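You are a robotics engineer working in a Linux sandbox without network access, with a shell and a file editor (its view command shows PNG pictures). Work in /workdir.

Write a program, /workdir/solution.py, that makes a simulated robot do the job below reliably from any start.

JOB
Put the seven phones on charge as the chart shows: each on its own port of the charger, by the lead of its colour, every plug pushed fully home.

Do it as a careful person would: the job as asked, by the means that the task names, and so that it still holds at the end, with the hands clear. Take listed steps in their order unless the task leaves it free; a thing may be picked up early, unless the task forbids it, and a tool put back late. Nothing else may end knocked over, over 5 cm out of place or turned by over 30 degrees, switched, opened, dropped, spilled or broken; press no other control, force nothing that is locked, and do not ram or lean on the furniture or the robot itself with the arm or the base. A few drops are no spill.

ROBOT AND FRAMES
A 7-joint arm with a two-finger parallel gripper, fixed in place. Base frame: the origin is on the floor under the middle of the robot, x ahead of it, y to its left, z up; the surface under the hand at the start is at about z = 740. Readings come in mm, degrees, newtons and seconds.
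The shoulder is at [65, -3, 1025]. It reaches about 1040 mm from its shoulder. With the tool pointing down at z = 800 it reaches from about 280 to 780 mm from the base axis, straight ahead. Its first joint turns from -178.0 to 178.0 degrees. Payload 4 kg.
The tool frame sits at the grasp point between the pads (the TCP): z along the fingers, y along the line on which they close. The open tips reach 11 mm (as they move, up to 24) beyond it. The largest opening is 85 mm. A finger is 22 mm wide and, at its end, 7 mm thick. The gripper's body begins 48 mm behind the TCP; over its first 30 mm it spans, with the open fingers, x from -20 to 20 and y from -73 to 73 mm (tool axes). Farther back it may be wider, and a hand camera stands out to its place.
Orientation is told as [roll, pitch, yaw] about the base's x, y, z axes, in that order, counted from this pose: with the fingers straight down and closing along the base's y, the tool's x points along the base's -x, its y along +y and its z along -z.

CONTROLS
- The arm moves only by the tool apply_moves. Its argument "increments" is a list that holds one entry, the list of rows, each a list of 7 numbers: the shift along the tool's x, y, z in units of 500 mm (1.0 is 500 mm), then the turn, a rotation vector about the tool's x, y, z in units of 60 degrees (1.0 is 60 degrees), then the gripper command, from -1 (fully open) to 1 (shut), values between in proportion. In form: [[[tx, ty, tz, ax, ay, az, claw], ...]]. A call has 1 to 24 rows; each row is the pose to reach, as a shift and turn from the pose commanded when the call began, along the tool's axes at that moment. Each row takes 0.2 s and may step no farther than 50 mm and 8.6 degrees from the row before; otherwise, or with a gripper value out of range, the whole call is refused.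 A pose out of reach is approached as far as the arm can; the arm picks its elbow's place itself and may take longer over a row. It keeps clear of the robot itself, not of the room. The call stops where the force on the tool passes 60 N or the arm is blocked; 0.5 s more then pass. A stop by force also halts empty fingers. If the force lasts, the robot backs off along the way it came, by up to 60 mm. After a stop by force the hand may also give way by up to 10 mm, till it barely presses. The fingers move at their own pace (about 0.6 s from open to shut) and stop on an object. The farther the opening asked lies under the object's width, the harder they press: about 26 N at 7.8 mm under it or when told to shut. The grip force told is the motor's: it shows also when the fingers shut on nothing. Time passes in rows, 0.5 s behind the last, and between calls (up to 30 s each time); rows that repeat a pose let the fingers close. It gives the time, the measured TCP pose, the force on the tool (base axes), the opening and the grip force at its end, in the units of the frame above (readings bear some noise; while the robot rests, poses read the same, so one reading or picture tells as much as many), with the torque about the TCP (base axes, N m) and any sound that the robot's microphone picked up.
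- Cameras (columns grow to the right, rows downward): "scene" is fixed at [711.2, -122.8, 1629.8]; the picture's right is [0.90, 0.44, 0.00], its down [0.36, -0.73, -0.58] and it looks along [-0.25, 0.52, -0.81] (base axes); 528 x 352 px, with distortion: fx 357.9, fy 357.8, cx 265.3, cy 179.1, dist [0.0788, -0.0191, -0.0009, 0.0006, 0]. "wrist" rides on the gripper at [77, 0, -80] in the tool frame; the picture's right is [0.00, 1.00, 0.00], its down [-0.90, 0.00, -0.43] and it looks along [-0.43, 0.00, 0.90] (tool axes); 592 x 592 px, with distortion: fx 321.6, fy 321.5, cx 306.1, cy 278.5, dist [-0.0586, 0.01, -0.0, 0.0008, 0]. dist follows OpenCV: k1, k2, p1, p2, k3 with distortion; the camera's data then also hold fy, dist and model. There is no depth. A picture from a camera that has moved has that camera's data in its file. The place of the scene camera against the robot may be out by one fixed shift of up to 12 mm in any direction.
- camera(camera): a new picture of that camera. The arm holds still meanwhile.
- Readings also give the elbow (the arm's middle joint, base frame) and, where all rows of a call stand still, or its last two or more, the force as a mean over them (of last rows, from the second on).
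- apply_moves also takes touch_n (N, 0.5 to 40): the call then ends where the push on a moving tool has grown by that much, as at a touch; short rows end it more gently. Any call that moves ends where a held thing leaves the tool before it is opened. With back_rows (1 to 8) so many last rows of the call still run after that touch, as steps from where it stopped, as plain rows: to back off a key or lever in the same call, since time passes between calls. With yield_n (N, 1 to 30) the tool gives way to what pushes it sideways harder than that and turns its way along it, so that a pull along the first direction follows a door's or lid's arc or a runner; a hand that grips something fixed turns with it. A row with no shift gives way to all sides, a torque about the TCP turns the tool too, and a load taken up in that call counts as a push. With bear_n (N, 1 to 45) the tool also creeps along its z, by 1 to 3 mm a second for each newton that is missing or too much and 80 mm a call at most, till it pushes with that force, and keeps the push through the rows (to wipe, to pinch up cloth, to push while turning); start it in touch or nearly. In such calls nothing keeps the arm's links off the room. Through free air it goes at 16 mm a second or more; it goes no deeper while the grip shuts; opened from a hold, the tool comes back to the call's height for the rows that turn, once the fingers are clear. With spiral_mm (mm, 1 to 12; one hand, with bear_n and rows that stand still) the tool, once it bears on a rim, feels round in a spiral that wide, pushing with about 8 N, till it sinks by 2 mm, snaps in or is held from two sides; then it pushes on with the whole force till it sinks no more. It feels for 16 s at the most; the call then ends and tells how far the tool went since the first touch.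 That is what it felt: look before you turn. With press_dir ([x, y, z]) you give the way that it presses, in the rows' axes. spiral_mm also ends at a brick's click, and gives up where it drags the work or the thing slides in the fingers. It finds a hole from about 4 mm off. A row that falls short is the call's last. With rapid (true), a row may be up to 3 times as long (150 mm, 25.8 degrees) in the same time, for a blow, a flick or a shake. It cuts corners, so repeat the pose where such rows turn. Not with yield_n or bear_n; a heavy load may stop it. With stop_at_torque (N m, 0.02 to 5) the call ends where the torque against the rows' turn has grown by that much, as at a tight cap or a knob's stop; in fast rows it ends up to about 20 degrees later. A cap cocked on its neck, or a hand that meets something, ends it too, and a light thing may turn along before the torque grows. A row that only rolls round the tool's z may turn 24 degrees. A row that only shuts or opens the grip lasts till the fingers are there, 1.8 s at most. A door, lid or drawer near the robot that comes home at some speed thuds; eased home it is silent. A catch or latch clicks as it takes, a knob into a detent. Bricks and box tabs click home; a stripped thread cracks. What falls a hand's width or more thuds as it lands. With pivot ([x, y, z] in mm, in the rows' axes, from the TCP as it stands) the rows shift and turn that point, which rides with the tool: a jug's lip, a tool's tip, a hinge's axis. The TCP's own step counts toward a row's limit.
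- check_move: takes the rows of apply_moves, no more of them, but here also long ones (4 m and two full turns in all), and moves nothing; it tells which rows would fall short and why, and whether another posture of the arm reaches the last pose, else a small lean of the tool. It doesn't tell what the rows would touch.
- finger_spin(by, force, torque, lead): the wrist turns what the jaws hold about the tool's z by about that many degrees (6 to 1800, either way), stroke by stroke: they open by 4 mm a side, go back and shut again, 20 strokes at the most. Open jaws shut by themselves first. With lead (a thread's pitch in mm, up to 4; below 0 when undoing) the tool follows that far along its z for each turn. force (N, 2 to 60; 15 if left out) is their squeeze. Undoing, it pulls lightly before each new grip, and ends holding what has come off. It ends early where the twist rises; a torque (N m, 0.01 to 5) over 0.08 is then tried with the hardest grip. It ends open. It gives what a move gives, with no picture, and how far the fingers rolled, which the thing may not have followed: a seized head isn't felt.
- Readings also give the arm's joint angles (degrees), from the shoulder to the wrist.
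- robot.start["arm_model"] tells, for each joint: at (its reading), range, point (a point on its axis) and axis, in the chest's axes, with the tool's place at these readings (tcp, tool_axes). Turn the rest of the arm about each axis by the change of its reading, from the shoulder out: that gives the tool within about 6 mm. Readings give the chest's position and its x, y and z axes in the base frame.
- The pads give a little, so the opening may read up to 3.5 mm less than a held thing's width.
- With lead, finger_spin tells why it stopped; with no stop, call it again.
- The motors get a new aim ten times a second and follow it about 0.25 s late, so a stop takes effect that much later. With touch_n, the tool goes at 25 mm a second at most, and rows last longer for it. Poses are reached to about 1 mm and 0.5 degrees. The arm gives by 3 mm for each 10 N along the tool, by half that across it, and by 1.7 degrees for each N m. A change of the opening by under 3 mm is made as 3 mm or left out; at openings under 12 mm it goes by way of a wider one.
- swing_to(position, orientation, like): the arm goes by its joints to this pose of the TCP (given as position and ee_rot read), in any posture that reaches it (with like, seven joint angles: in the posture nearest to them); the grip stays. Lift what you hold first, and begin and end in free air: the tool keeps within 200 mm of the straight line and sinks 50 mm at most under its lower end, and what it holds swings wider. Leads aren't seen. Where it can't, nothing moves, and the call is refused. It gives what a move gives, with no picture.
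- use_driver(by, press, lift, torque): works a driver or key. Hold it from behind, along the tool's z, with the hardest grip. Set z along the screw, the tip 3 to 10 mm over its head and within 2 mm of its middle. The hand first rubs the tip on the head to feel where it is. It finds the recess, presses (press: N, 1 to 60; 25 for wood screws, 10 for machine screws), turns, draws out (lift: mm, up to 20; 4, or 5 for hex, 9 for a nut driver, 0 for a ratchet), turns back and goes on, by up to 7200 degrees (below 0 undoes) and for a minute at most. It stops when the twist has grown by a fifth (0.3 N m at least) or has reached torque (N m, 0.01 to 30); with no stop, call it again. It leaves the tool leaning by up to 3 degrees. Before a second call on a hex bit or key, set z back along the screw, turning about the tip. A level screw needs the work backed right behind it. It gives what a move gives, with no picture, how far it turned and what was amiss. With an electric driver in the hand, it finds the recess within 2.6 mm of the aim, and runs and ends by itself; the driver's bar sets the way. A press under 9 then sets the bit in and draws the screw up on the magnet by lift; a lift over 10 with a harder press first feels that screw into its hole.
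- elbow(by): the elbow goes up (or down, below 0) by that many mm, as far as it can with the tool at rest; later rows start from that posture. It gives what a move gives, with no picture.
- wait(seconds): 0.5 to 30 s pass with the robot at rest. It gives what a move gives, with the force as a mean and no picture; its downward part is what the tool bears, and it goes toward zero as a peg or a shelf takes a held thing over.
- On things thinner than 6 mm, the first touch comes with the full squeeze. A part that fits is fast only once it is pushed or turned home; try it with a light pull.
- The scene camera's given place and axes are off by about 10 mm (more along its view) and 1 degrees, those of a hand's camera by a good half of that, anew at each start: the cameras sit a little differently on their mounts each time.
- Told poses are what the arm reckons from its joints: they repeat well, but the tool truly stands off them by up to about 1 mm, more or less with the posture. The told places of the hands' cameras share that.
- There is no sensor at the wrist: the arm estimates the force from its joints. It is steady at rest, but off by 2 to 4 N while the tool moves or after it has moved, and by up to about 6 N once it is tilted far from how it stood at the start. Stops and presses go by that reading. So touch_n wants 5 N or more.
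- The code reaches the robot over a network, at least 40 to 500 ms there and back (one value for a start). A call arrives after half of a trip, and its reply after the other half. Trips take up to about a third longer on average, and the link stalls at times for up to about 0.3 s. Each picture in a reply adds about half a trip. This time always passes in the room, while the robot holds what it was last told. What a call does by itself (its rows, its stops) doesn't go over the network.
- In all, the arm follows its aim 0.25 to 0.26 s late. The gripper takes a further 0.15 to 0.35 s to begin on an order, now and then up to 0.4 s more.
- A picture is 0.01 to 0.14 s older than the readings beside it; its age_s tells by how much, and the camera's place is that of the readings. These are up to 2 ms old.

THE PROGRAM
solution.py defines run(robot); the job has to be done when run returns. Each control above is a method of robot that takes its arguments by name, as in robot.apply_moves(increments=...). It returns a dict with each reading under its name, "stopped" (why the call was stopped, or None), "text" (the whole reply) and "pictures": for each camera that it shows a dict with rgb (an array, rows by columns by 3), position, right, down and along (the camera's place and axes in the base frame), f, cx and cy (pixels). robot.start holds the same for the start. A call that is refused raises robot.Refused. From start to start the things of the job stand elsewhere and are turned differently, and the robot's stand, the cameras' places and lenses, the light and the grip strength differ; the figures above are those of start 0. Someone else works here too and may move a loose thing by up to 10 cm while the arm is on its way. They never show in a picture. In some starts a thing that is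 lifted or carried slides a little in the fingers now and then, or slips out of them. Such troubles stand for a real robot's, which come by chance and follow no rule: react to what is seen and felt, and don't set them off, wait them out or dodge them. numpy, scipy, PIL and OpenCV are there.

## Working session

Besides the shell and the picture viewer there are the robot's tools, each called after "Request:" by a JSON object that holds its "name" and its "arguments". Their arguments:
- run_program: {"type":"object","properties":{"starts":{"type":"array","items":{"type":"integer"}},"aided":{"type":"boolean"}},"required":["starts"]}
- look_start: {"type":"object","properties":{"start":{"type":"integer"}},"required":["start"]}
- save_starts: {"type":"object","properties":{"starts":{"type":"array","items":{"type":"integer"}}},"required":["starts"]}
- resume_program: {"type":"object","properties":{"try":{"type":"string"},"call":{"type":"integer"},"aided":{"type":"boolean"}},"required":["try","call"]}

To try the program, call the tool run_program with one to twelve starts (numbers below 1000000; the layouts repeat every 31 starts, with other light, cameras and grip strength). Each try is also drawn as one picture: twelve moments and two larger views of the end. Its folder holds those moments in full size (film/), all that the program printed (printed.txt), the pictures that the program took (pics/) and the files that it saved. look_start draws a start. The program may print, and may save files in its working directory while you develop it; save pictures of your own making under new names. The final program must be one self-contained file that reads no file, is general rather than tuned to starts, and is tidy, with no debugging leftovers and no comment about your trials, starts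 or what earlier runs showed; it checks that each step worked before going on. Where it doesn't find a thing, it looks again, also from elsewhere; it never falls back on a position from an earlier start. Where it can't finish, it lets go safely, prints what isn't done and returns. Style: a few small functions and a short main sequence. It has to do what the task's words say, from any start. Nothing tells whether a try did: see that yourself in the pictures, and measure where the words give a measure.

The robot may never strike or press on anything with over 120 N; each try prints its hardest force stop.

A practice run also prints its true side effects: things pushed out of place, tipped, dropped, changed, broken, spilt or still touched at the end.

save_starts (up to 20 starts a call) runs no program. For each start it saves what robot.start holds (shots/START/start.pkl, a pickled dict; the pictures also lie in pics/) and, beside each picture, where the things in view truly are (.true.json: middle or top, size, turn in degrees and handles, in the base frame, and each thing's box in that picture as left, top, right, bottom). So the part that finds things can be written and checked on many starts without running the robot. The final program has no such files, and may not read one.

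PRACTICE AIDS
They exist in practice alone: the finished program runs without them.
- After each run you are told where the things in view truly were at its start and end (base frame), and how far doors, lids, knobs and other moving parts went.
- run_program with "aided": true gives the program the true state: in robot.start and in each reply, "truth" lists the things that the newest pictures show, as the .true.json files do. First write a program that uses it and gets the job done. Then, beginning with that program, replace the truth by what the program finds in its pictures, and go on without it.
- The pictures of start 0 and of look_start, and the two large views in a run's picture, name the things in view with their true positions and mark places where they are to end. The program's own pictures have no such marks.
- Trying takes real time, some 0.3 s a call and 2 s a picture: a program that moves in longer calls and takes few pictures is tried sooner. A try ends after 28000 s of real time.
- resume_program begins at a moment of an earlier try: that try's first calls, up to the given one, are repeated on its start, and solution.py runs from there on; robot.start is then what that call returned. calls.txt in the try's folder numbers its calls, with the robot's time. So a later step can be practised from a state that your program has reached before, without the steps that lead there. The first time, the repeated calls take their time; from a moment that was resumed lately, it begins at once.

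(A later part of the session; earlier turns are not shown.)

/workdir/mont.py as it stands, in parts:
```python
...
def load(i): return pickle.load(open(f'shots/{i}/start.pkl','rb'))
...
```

View /workdir/v/a.png

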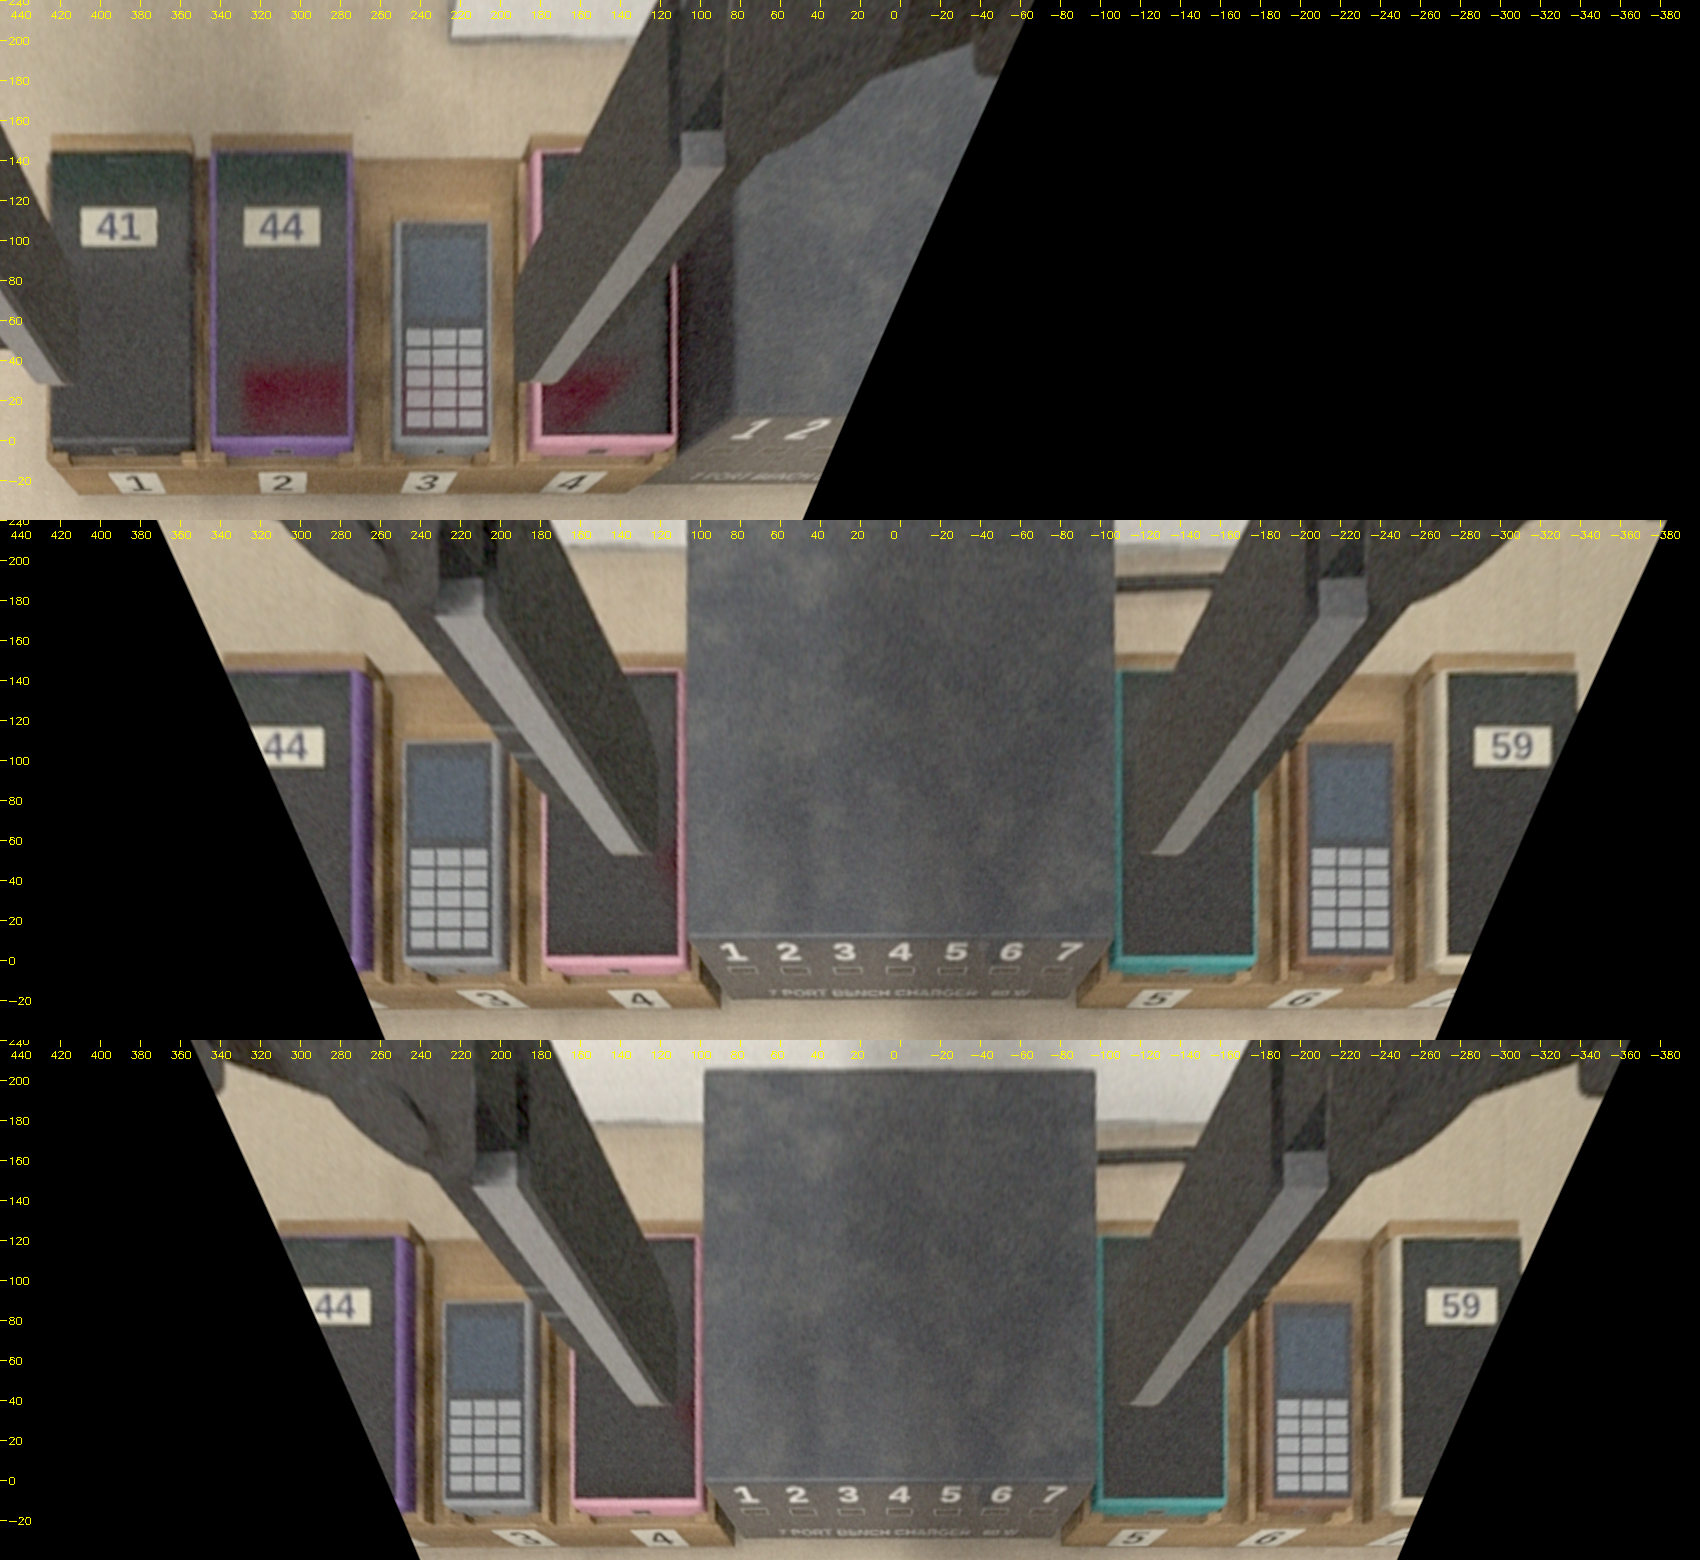

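```bash
cd /workdir; ls; cat mot.py; cat geo.py; cat ba.py; cat mont.py; cat cal0.py; cat sheet.py
```

```text
ba.py
cal0.pkl
cal0.py
geo.py
mont.py
mot.py
pics
runs
sheet.py
shots
solution.py
start0
v
import numpy as np, pickle
from scipy.spatial.transform import Rotation as Rot
R0=np.diag([-1.,1.,-1.])
Q0=Rot.from_euler('xyz',[-25.5,0,90],degrees=True).as_matrix(); T0=np.array([76.6,0.3,-80.4])
Z=np.array([0,0,1.])
def rot_of(r): return Rot.from_euler('xyz',r['ee_rot'],degrees=True).as_matrix()@R0
def tool_R(yaw,pitch=0.,roll=0.):
    return Rot.from_euler('xyz',[roll,pitch,yaw],degrees=True).as_matrix()@R0
def claw_of(w): return float(np.clip(1-w/42.5,-1,1))
def dirs(yaw):
    a=np.radians(yaw); return np.array([np.cos(a),np.sin(a),0]),np.array([-np.sin(a),np.cos(a),0])
class Arm:
    def __init__(s,robot):
        s.robot=robot; s.r=robot.start; s.sync(); s.claw=-1.; s.log=[]
    def sync(s):
        s.p=np.array(s.r['position'],float); s.R=rot_of(s.r)
    def go(s,p,R=None,claw=None,step=45.,turn=8.,hold=0,**kw):
        R=s.R if R is None else R
        if claw is not None: s.claw=claw
        while True:
            d=s.R.T@(np.asarray(p,float)-s.p); w=Rot.from_matrix(s.R.T@R).as_rotvec(degrees=True)
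            n=max(1,int(np.ceil(max(np.linalg.norm(d)/step,np.linalg.norm(w)/turn))))
            m=min(n,24-hold)
            rows=[list(d*(i/n)/500)+list(w*(i/n)/60)+[s.claw] for i in range(1,m+1)]
            rows+= [rows[-1]]*hold
            s.r=s.robot.apply_moves(increments=[rows],**kw)
            if s.r['stopped'] or 'out of reach' in s.r['text'] or 'bear_n' in kw:
                s.sync(); return s.r
            s.p=s.p+s.R@d*(m/n); s.R=s.R@Rot.from_rotvec(w*m/n,degrees=True).as_matrix()
            if m==n: return s.r
    def pic(s,tag='',cam='wrist'):
        p=s.robot.camera(camera=cam)['pictures'][cam]; s.log.append((tag,s.p.copy(),s.R.copy(),s.r,p))
        pickle.dump(s.log,open('views.pkl','wb'))
        return p
    def show(s,tag):
        r=s.r; skip=('t:','position','ee_rot','wrist_','grip','joint','elbow','chest')
        print(tag,r['t'],'cmd',np.round(s.p,1),'pos',r['position'],r['ee_rot'],'F',r['wrist_force'],r['wrist_torque'],'w',r['gripper_width'],r['grip_force'],'j7',r['joint angles'][6],[l for l in r['text'].split('\n') if not l.startswith(skip)])
import numpy as np, cv2
def K(p): return np.array([[p['f'],0,p['cx']],[0,p['fy'],p['cy']],[0,0,1.]])
def Rc(p): return np.array([p['right'],p['down'],p['along']],float).T
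def rays(p,uv):
    n=cv2.undistortPoints(np.asarray(uv,float).reshape(-1,1,2),K(p),np.array(p['dist'],float)).reshape(-1,2)
    return np.c_[n,np.ones(len(n))]@Rc(p).T
def onz(p,uv,z):
    r=rays(p,uv); o=np.array(p['position'],float)
    return o+r*((z-o[2])/r[:,2])[:,None]
def proj(p,X):
    c=(np.asarray(X,float).reshape(-1,3)-p['position'])@Rc(p)
    x=c[:,0]/c[:,2];y=c[:,1]/c[:,2];k1,k2,p1,p2,k3=p['dist'];r=x*x+y*y
    g=1+k1*r+k2*r*r+k3*r**3
    return np.c_[p['f']*(x*g+2*p1*x*y+p2*(r+2*x*x))+p['cx'],p['fy']*(y*g+p1*(r+2*y*y)+2*p2*x*y)+p['cy']]
import pickle,cv2,numpy as np
from mot import *
from geo import *
from scipy.optimize import least_squares
from scipy.sparse import lil_matrix
Q0=Rot.from_euler('xyz',[-25.5,0,90],degrees=True).as_matrix(); T0=np.array([76.6,0,-80.4])
def feats(p):
    g=cv2.cvtColor(p['rgb'],cv2.COLOR_RGB2GRAY)
    g=(255*(g/255.)**0.6).astype(np.uint8)
    k,d=cv2.SIFT_create(3000,contrastThreshold=0.02,enable_precise_upscale=True).detectAndCompute(g,None)
    d=np.sqrt(d/d.sum(1,keepdims=True))
    return np.array([q.pt for q in k]),d
def norm(p,uv): return cv2.undistortPoints(np.asarray(uv,float).reshape(-1,1,2),K(p),np.array(p['dist'],float)).reshape(-1,2)
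def tracks(P):
    F=[feats(p) for p in P]; par={}
    def find(a):
        while par.setdefault(a,a)!=a: a=par[a]
        return a
    for i in range(len(P)):
        for j in range(i):
            m=cv2.BFMatcher().knnMatch(F[i][1],F[j][1],k=2)
            m=[a for a,b in m if a.distance<0.75*b.distance]
            if not m: continue
            a=np.array([q.queryIdx for q in m]);b=np.array([q.trainIdx for q in m])
            ua,ub=F[i][0][a],F[j][0][b]
            ra,rb=rays(P[i],ua),rays(P[j],ub); d=P[i]['position']-P[j]['position']
            n=np.cross(ra,rb); e=np.abs(n@d)/np.linalg.norm(n,axis=1)
            ok=(e<8)&(np.linalg.norm(ua-ub,axis=1)>3)
            for x,y in zip(a[ok],b[ok]): par[find((i,tuple(F[i][0][x])))]=find((j,tuple(F[j][0][y])))
    G={}
    for a in list(par): G.setdefault(find(a),[]).append(a)
    return [g for g in G.values() if len(g)>=3 and len({i for i,_ in g})==len(g)]
def tri(Cs,D):
    D=D/np.linalg.norm(D,axis=1)[:,None]
    A=np.eye(3)[None]-D[:,:,None]*D[:,None,:]
    return np.linalg.solve(A.sum(0),np.einsum('nij,nj->i',A,Cs))
def solve(P,poses,T,free=0.,rfree=0.1):
    Cs=np.array([c for c,_ in poses]); Rs=np.array([r for _,r in poses]); N=len(P)
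    vi0=np.array([i for g in T for i,_ in g]); ti0=np.array([k for k,g in enumerate(T) for _ in g])
    n0=norm(P[0],[u for g in T for _,u in g]); st={}
    def model(x,keep):
        vi,n=vi0[keep],n0[keep]; ti=np.unique(ti0[keep],return_inverse=True)[1]
        d0=np.c_[n,np.ones(len(n))]; d0/=np.linalg.norm(d0,axis=1)[:,None]
        dR=Rot.from_rotvec(x[3:6],degrees=True).as_matrix(); e=x[6:].reshape(N,6) if free else np.zeros((N,6))
        C=(Cs+Rs@x[:3]+e[:,:3]*free)[vi]; R=(Rot.from_rotvec(e[:,3:]*rfree,degrees=True).as_matrix()@Rs@dR)[vi]
        D=np.einsum('nij,nj->ni',R,d0); A=(np.eye(3)-D[:,:,None]*D[:,None,:])
        M=np.zeros((ti.max()+1,3,3)); b=np.zeros((ti.max()+1,3)); np.add.at(M,ti,A); np.add.at(b,ti,np.einsum('nij,nj->ni',A,C))
        Y=np.linalg.solve(M+1e-12*np.eye(3),b[:,:,None])[:,:,0]
        c=np.einsum('nji,nj->ni',R,Y[ti]-C); st['Y']=Y; st['z']=c[:,2]
        return (c[:,:2]/c[:,2:]-n)*321.6,e
    x=np.zeros(6+(6*N if free else 0)); al=np.ones(len(vi0),bool)
    for lim in (10,5,3,2,1.2,1.2):
        r=np.linalg.norm(model(x,al)[0],axis=1); bad=(r>lim)|(st['z']<100)|(st['z']>700)
        keep=~np.isin(ti0,ti0[bad])
        def res(x):
            r,e=model(x,keep); return np.r_[r.ravel(),e.ravel()*0.3]
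        for it in range(2):
            r=res(x); J=np.array([(res(x+1e-4*d)-r)/1e-4 for d in np.eye(len(x))]).T
            w=1/(1+(r/(lim/3))**2); x=x-np.linalg.solve(J.T@(J*w[:,None]),J.T@(w*r))
    r,e=model(x,keep)
    return x[:6],e*([free]*3+[rfree]*3),(np.median(np.linalg.norm(r,axis=1)),keep.sum()),st['Y']
if __name__=='__main__':
    V=pickle.load(open('runs/005_start0/views.pkl','rb')); V=V[:11]+V[19:]
    P=[v[3]['pictures']['wrist'] for v in V]
    T=tracks(P); print(len(T),sum(map(len,T)))
    np.set_printoptions(precision=2,suppress=True)
    A=[(p['position'],Rc(p)) for p in P]
    B=[(np.array(v[3]['position'])+rot_of(v[3])@T0,Rc(p)) for v,p in zip(V,P)]
    for nm,ps in (('cam',A),('tcp',B)):
        for fr in (0,0.7):
            x,e,r,X=solve(P,ps,T,fr); print(nm,fr,x,Q0@x[:3],r); 
            if fr: print(e)
import pickle,sys,cv2,numpy as np
def load(i): return pickle.load(open(f'shots/{i}/start.pkl','rb'))
if __name__=='__main__':
    s=load(0)
    cv2.imwrite('v/s0.png',cv2.resize(s['pictures']['scene']['rgb'][:,:,::-1],None,fx=3,fy=3,interpolation=cv2.INTER_CUBIC))
    cv2.imwrite('v/w0.png',cv2.resize(s['pictures']['wrist']['rgb'][:,:,::-1],None,fx=2,fy=2,interpolation=cv2.INTER_CUBIC))
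    for k in range(3):
        ims=[load(i)['pictures']['scene']['rgb'][:,:,::-1] for i in range(k*12,min(33,k*12+12))]
        ims=[cv2.putText(im.copy(),str(k*12+j),(5,25),0,0.8,(0,255,255),2) for j,im in enumerate(ims)]
        while len(ims)<12: ims.append(ims[0]*0)
        cv2.imwrite(f'v/m{k}.png',np.vstack([np.hstack(ims[r*3:r*3+3]) for r in range(4)]))
from ba import *
def fix(p,x):
    q=dict(p); R=Rc(p); q['position']=p['position']+R@x[:3]; R=R@Rot.from_rotvec(x[3:6],degrees=True).as_matrix()
    q['right'],q['down'],q['along']=R.T; return q
def rect(p,o,ex,ey,xs,ys):
    G=o+xs[None,:,None]*ex+ys[:,None,None]*ey
    uv=proj(p,G.reshape(-1,3)).reshape(len(ys),len(xs),2).astype(np.float32)
    return cv2.remap(p['rgb'],uv[...,0],uv[...,1],cv2.INTER_CUBIC)
def grid(im,xs,ys,S,step=10,g=0.6):
    im=np.ascontiguousarray((255*(im/255.)**g).astype(np.uint8)[:,:,::-1])
    for i,v in enumerate(xs):
        if abs(v/step-round(v/step))<0.5/S/step: cv2.line(im,(i,0),(i,6),(0,255,255)); cv2.putText(im,str(int(round(v))),(i-10,18),0,0.35,(0,255,255))
    for i,v in enumerate(ys):
        if abs(v/step-round(v/step))<0.5/S/step: cv2.line(im,(0,i),(6,i),(0,255,255)); cv2.putText(im,str(int(round(v))),(8,i+4),0,0.35,(0,255,255))
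    return im
import pickle,sys,glob,cv2,numpy as np
def sheet(run,ids=None,crop=(150,442,100,392),S=1.5,cols=4,out='v/a.png',g=0.7):
    V=pickle.load(open(run+'/views.pkl','rb')); ims=[]
    for k,v in enumerate(V):
        if ids is not None and k not in ids: continue
        im=v[4]['rgb'][:,:,::-1]
        if im.shape[0]==592: im=cv2.flip(im,-1)[crop[2]:crop[3],crop[0]:crop[1]]
        im=cv2.resize((255*(im/255.)**g).astype(np.uint8),(int((crop[1]-crop[0])*S),int((crop[3]-crop[2])*S)),interpolation=cv2.INTER_CUBIC)
        ims.append(cv2.putText(im,f'{k} {v[0]}',(4,16),0,0.55,(0,255,255),1))
    while len(ims)%cols: ims.append(ims[0]*0)
    cv2.imwrite(out,np.vstack([np.hstack(ims[r:r+cols]) for r in range(0,len(ims),cols)]))
def last(k=1): return sorted(glob.glob('runs/*'))[-k]
if __name__=='__main__': sheet(last())
```

View /workdir/start0/pics/000_scene.png

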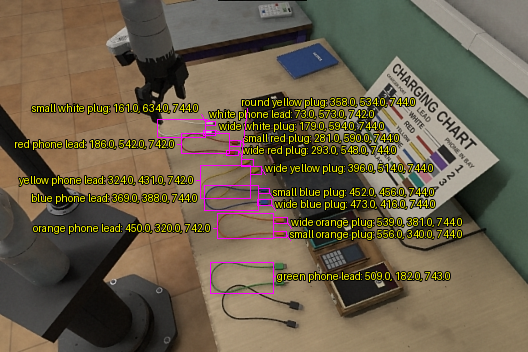

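View /workdir/start0/pics/000_wrist.png

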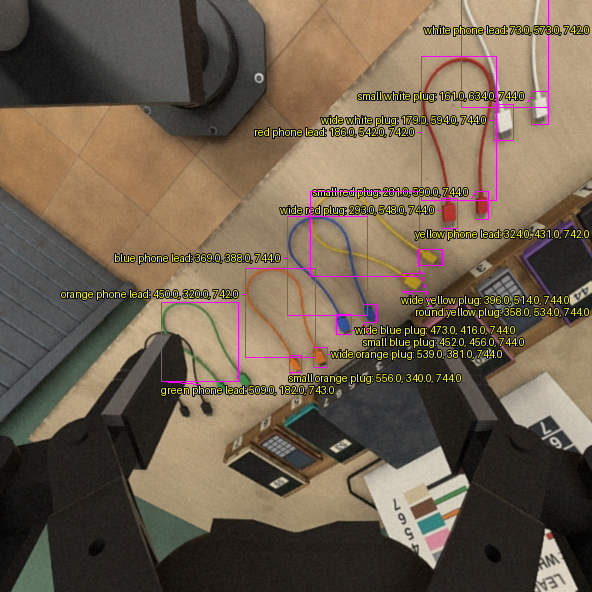

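View /workdir/v/m0.png

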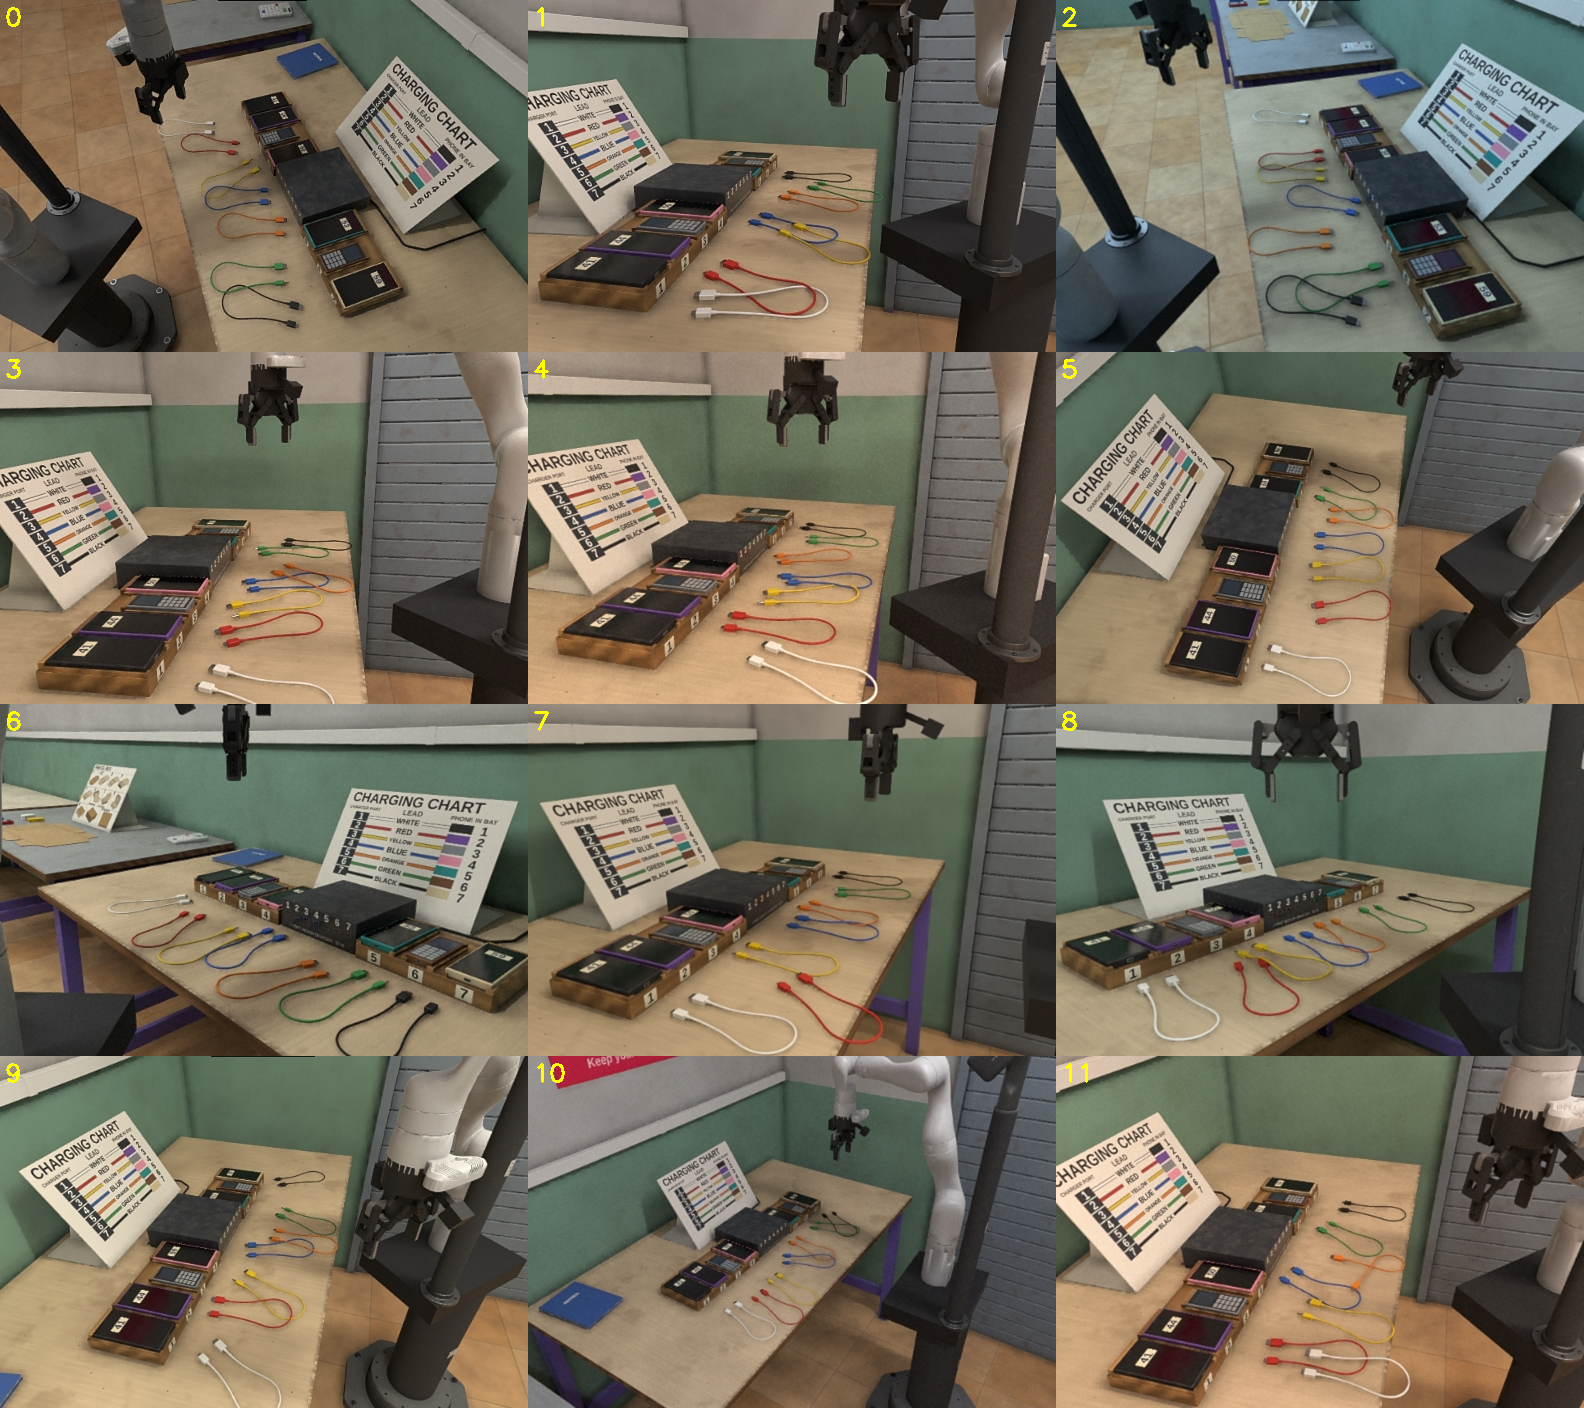

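```bash
cd /workdir; cat solution.py | sed -n 30,200p; python -c "
from mont import *
s=load(0); print(s.keys()); print(s['arm_model']); print({k:v for k,v in s['pictures']['wrist'].items() if k!='rgb'})
for i in range(31):
    s=load(i); print(i,s['position'],s['ee_rot'],s['joint angles'],s['chest position'])
"; cat shots/0/pics/*wrist*.true.json | head -40
```

```text
            if m==n: return s.r
    def pic(s,tag='',cam='wrist'):
        p=s.robot.camera(camera=cam)['pictures'][cam]; s.log.append((tag,s.p.copy(),s.R.copy(),s.r,p))
        pickle.dump(s.log,open('views.pkl','wb'))
        return p
    def show(s,tag):
        r=s.r; skip=('t:','position','ee_rot','wrist_','grip','joint','elbow','chest')
        print(tag,r['t'],'cmd',np.round(s.p,1),'pos',r['position'],r['ee_rot'],'F',r['wrist_force'],r['wrist_torque'],'w',r['gripper_width'],r['grip_force'],'j7',r['joint angles'][6],[l for l in r['text'].split('\n') if not l.startswith(skip)])
def run(robot):
    a=Arm(robot); yaw=45.; f,l=dirs(yaw)
    C=np.array([526.,447,740])+7.7*f-3.3*l
    a.claw=claw_of(16)
    def loc():
        q=np.array(a.r['position'])-C; F=np.array(a.r['wrist_force'])
        return 'at %s F %s w %s'%(np.round([q@f,q@l,q[2]-42.5],1),np.round([F@f,F@l,F[2]],1),a.r['gripper_width'])
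    for x,y in [(-14,-20),(-14,-24),(-14,-25.5),(-14,-27),(-14,-28),(-14,-29),(-14,-30),(-14,-31),(-24,-27),(-27,-27),(-29,-27),(-31,-27),(-14,27),(-14,29)]:
        a.go(C+x*f+y*l+(42.5+29)*Z,tool_R(yaw))
        a.go(C+x*f+y*l+(42.5+8)*Z,step=2,touch_n=5); print(x,y,loc(),a.r['stopped'])
        a.go(C+x*f+y*l+(42.5+29)*Z,tool_R(yaw))
    a.pic()
dict_keys(['stopped', 'text', 't', 'position', 'ee_rot', 'wrist_force', 'wrist_torque', 'gripper_width', 'grip_force', 'joint angles', 'elbow', 'chest position', 'chest axes', 'pictures', 'arm_model'])
{'at': [57.8, 13.44, -3.09, 83.28, 0.69, 83.27, 119.17], 'range': [[-175.0, 175.0], [-126.0, 126.0], [-175.0, 175.0], [2.0, 145.0], [-175.0, 175.0], [-117.0, 117.0], [-175.0, 175.0]], 'point': [[60.0, 0.0, -128.4], [64.5, -2.9, 0.0], [96.0, 35.1, 204.6], [116.5, 79.6, 409.3], [211.6, 263.5, 385.1], [262.7, 355.5, 372.7], [262.5, 355.7, 205.2]], 'axis': [[0.0, 0.0, 1.0], [-0.8462, 0.5329, 0.0], [-0.1239, -0.1967, -0.9726], [-0.8729, 0.4878, 0.0125], [-0.4833, -0.8677, 0.1167], [-0.8736, 0.4866, 0.0005], [0.0002, -0.0007, 1.0]], 'slides': [False, False, False, False, False, False, False], 'tcp': [262.5, 355.8, 63.2], 'tool_axes': [[-1.0, -0.0008, 0.0002], [-0.0008, 1.0, 0.0007], [-0.0002, 0.0007, -1.0]]}
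{'position': array([ 185.9,  356.6, 1168.5]), 'right': array([-5.e-04,  1.e+00,  7.e-04]), 'down': array([9.027e-01, 2.000e-04, 4.302e-01]), 'along': array([ 4.302e-01,  7.000e-04, -9.027e-01]), 'f': 321.6, 'cx': 306.1, 'cy': 278.5, 'fy': 321.5, 'dist': array([-0.0586,  0.01  , -0.    ,  0.0008,  0.    ]), 'model': 'radial', 'age_s': 0.041}
0 [262.5, 355.9, 1087.9] [0.0, 0.0, 0.0] [57.8, 13.4, -3.1, 83.3, 0.7, 83.3, 119.2] [-0.0, 0.1, 1024.8]
1 [-29.1, 459.1, 1044.1] [0.0, 0.0, 0.0] [93.6, 22.8, -10.9, 78.6, 4.3, 79.0, 75.4] [-0.1, 0.1, 1024.6]
2 [30.9, 375.4, 1074.5] [0.1, 0.0, 0.0] [94.2, 9.1, 0.0, 91.2, 0.0, 79.6, 85.7] [-0.0, -0.1, 1024.7]
3 [446.5, 309.7, 1056.0] [0.0, 0.0, 0.0] [36.2, 25.9, -3.9, 71.0, 1.7, 83.1, 140.1] [0.1, 0.0, 1024.7]
4 [322.2, 327.9, 1042.2] [0.0, 0.0, 0.0] [51.6, 15.9, 0.6, 88.4, -0.2, 75.7, 129.0] [-0.0, 0.0, 1024.9]
5 [396.0, 180.5, 1093.4] [0.1, 0.0, 0.0] [-1.5, 12.5, -37.2, 86.3, 7.5, 83.7, 144.1] [0.0, 0.1, 1024.8]
6 [318.6, 331.9, 1082.1] [0.0, 0.0, 0.0] [51.5, 15.0, -0.5, 82.3, 0.1, 82.7, 128.0] [-0.0, 0.1, 1024.8]
7 [433.3, 154.2, 1044.3] [0.0, 0.0, -0.1] [-19.1, 23.7, -60.3, 89.6, 20.9, 78.9, 136.7] [0.1, 0.1, 1024.8]
8 [107.8, 441.1, 1044.2] [0.0, 0.0, 0.0] [81.8, 19.1, -2.6, 83.6, 0.9, 77.4, 95.6] [0.0, -0.1, 1024.9]
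9 [-90.2, 451.2, 1035.9] [0.0, 0.0, 0.0] [93.0, 25.7, -24.3, 77.7, 10.5, 78.9, 62.8] [-0.1, 0.0, 1024.8]
10 [483.4, -78.7, 1082.6] [0.1, -0.1, 0.1] [13.1, 17.4, 33.6, 81.3, -9.7, 84.1, -159.6] [-0.0, -0.0, 1024.7]
11 [-1.0, 376.2, 1080.7] [0.1, 0.0, 0.1] [97.4, 9.7, -2.0, 89.3, 0.3, 80.9, 80.7] [0.0, 0.1, 1024.9]
12 [168.4, 428.3, 1023.1] [0.0, 0.0, 0.0] [75.1, 19.5, -0.7, 86.9, 0.3, 73.6, 104.1] [-0.1, 0.0, 1024.8]
13 [471.6, 303.9, 1007.5] [0.0, 0.0, 0.0] [30.2, 29.9, -10.4, 74.1, 5.3, 76.4, 139.5] [-0.1, 0.1, 1025.0]
14 [457.7, 45.7, 1108.2] [0.0, 0.0, -0.1] [-41.6, 33.9, -87.1, 80.1, 34.0, 96.6, 139.5] [-0.0, -0.1, 1024.8]
15 [393.0, 162.9, 1047.0] [0.0, 0.1, -0.2] [-9.2, 13.5, -43.7, 95.0, 9.6, 75.4, 143.6] [0.1, 0.0, 1024.8]
16 [258.8, 359.0, 1042.3] [0.0, 0.1, 0.1] [58.5, 14.8, -3.0, 90.0, 0.8, 75.3, 118.4] [-0.2, 0.0, 1024.8]
17 [425.9, 172.8, 1086.8] [0.0, 0.0, 0.0] [2.2, 15.2, -30.6, 83.5, 7.7, 83.4, 147.2] [-0.1, -0.1, 1025.0]
18 [515.0, -90.1, 1074.2] [0.0, 0.0, -0.2] [9.1, 22.3, 31.6, 75.9, -11.5, 85.0, -158.5] [-0.2, -0.1, 1024.7]
19 [309.7, 341.2, 1050.3] [0.1, -0.1, -0.1] [51.3, 16.0, -3.2, 86.8, 0.9, 77.1, 125.4] [-0.1, 0.1, 1024.8]
20 [-33.0, 374.9, 1101.0] [0.1, 0.0, 0.0] [87.7, 11.1, -20.1, 84.7, 3.8, 84.8, 72.3] [0.2, -0.1, 1024.9]
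21 [10.9, 375.9, 1091.9] [0.1, 0.0, -0.1] [96.8, 9.1, -0.5, 88.0, 0.1, 82.8, 82.6] [-0.1, -0.0, 1024.8]
22 [445.7, 311.5, 1055.1] [0.0, 0.0, 0.1] [36.6, 26.0, -3.6, 71.1, 1.6, 82.9, 140.0] [0.2, -0.2, 1024.8]
23 [411.5, 199.0, 1049.8] [0.2, -0.1, -0.1] [2.7, 16.7, -35.4, 89.4, 9.8, 76.9, 140.8] [-0.2, 0.1, 1024.7]
24 [119.5, 443.6, 1064.7] [0.0, 0.0, 0.1] [87.4, 18.9, 7.5, 80.1, -2.5, 81.2, 100.2] [-0.2, 0.2, 1024.9]
25 [438.5, 139.3, 1109.3] [0.1, 0.0, 0.1] [-7.1, 15.5, -36.9, 80.0, 9.2, 87.5, 151.0] [0.0, 0.0, 1024.9]
26 [175.2, 425.2, 1038.5] [0.0, 0.0, 0.0] [75.2, 18.7, 0.8, 85.1, -0.3, 76.1, 105.6] [0.0, -0.0, 1024.7]
27 [345.0, 315.1, 1007.1] [0.0, 0.0, 0.0] [46.7, 18.0, -1.3, 92.2, 0.4, 69.8, 131.9] [-0.1, 0.1, 1024.8]
28 [163.5, 444.7, 1024.3] [-0.1, 0.0, 0.0] [76.1, 21.5, -1.0, 83.8, 0.4, 74.9, 102.9] [0.0, 0.1, 1024.7]
29 [327.8, 321.9, 1084.2] [0.0, 0.0, 0.0] [50.0, 14.7, 0.0, 82.2, 0.0, 83.1, 129.9] [-0.0, -0.1, 1024.6]
30 [337.8, 312.6, 1022.7] [0.0, -0.1, 0.0] [48.1, 16.4, -0.1, 91.5, 0.0, 72.1, 131.8] [-0.1, -0.1, 1024.7]
{"time_s": 0.0, "things": [{"name": "white phone lead", "centre": [73.0, 573.0, 742.0], "corners": [[162.0, 586.0, 744.0], [147.0, 628.0, 744.0], [7.0, 574.0, 742.0], [27.0, 524.0, 742.0]], "top_z": 744.0, "box": [461, -44, 548, 107]}, {"name": "wide white plug", "centre": [179.0, 594.0, 744.0], "size": [16.0, 9.0, 40.0], "yaw": -67.0, "tilt": 90, "foot_top_z": [740.0, 749.0], "box": [493, 104, 513, 140]}, {"name": "small white plug", "centre": [161.0, 634.0, 744.0], "size": [14.0, 9.0, 36.0], "yaw": -67.0, "tilt": 90, "foot_top_z": [740.0, 749.0], "box": [531, 91, 548, 124]}, {"name": "red phone lead", "centre": [186.0, 542.0, 742.0], "corners": [[276.0, 543.0, 744.0], [266.0, 586.0, 744.0], [123.0, 556.0, 742.0], [133.0, 499.0, 742.0]],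 "top_z": 744.0, "box": [421, 56, 496, 200]}, {"name": "wide red plug", "centre": [293.0, 548.0, 744.0], "size": [16.0, 9.0, 40.0], "yaw": -75.0, "tilt": 90, "foot_top_z": [740.0, 749.0], "box": [441, 198, 457, 228]}, {"name": "small red plug", "centre": [281.0, 590.0, 744.0], "size": [14.0, 9.0, 36.0], "yaw": -75.0, "tilt": 90, "foot_top_z": [740.0, 749.0], "box": [475, 191, 488, 219]}, {"name": "yellow phone lead", "centre": [324.0, 431.0, 742.0], "corners": [[324.0, 367.0, 742.0], [387.0, 499.0, 744.0], [348.0, 517.0, 744.0], [271.0, 389.0, 742.0]], "top_z": 744.0, "box": [310, 191, 419, 276]}, {"name": "wide yellow plug", "centre": [396.0, 514.0, 744.0], "size": [16.0, 9.0, 40.0], "yaw": -32.0, "tilt": 90, "foot_top_z": [740.0, 749.0], "box": [401, 273, 425, 291]}, {"name": "round yellow plug", "centre": [358.0, 534.0, 744.0], "size": [11.0, 9.0, 43.0], "yaw": -30.0, "tilt": 90, "foot_top_z": [740.0, 749.0], "box": [418, 249, 442, 265]}, {"name": "blue phone lead", "centre": [369.0, 388.0, 744.0], "corners": [[456.0, 409.0, 744.0], [438.0, 449.0, 745.0], [305.0, 388.0, 746.0], [327.0, 335.0, 743.0]], "top_z": 747.0, "box": [287, 216, 367, 315]}, {"name": "wide blue plug", "centre": [473.0, 416.0, 744.0], "size": [16.0, 9.0, 40.0], "yaw": -64.0, "tilt": 90, "foot_top_z": [740.0, 749.0], "box": [336, 314, 351, 334]}, {"name": "small blue plug", "centre": [452.0, 456.0, 744.0], "size": [14.0, 9.0, 36.0], "yaw": -65.0, "tilt": 90, "foot_top_z": [740.0, 749.0], "box": [363, 304, 376, 322]}, {"name": "orange phone lead", "centre": [450.0, 320.0, 742.0], "corners": [[541.0, 334.0, 744.0], [522.0, 374.0, 744.0], [383.0, 321.0, 742.0], [405.0, 271.0, 742.0]], "top_z": 744.0, "box": [245, 268, 315, 357]}, {"name": "wide orange plug", "centre": [539.0, 381.0, 744.0], "size": [16.0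, 9.0, 40.0], "yaw": -67.0, "tilt": 90, "foot_top_z": [740.0, 749.0], "box": [313, 347, 327, 367]}, {"name": "small orange plug", "centre": [556.0, 340.0, 744.0], "size": [14.0, 9.0, 36.0], "yaw": -67.0, "tilt": 90, "foot_top_z": [740.0, 749.0], "box": [289, 355, 301, 372]}, {"name": "green phone lead", "centre": [509.0, 182.0, 743.0], "corners": [[597.0, 202.0, 745.0], [577.0, 242.0, 744.0], [442.0, 178.0, 742.0], [466.0, 130.0, 744.0]], "top_z": 746.0, "box": [161, 302, 238, 381]}]}
```

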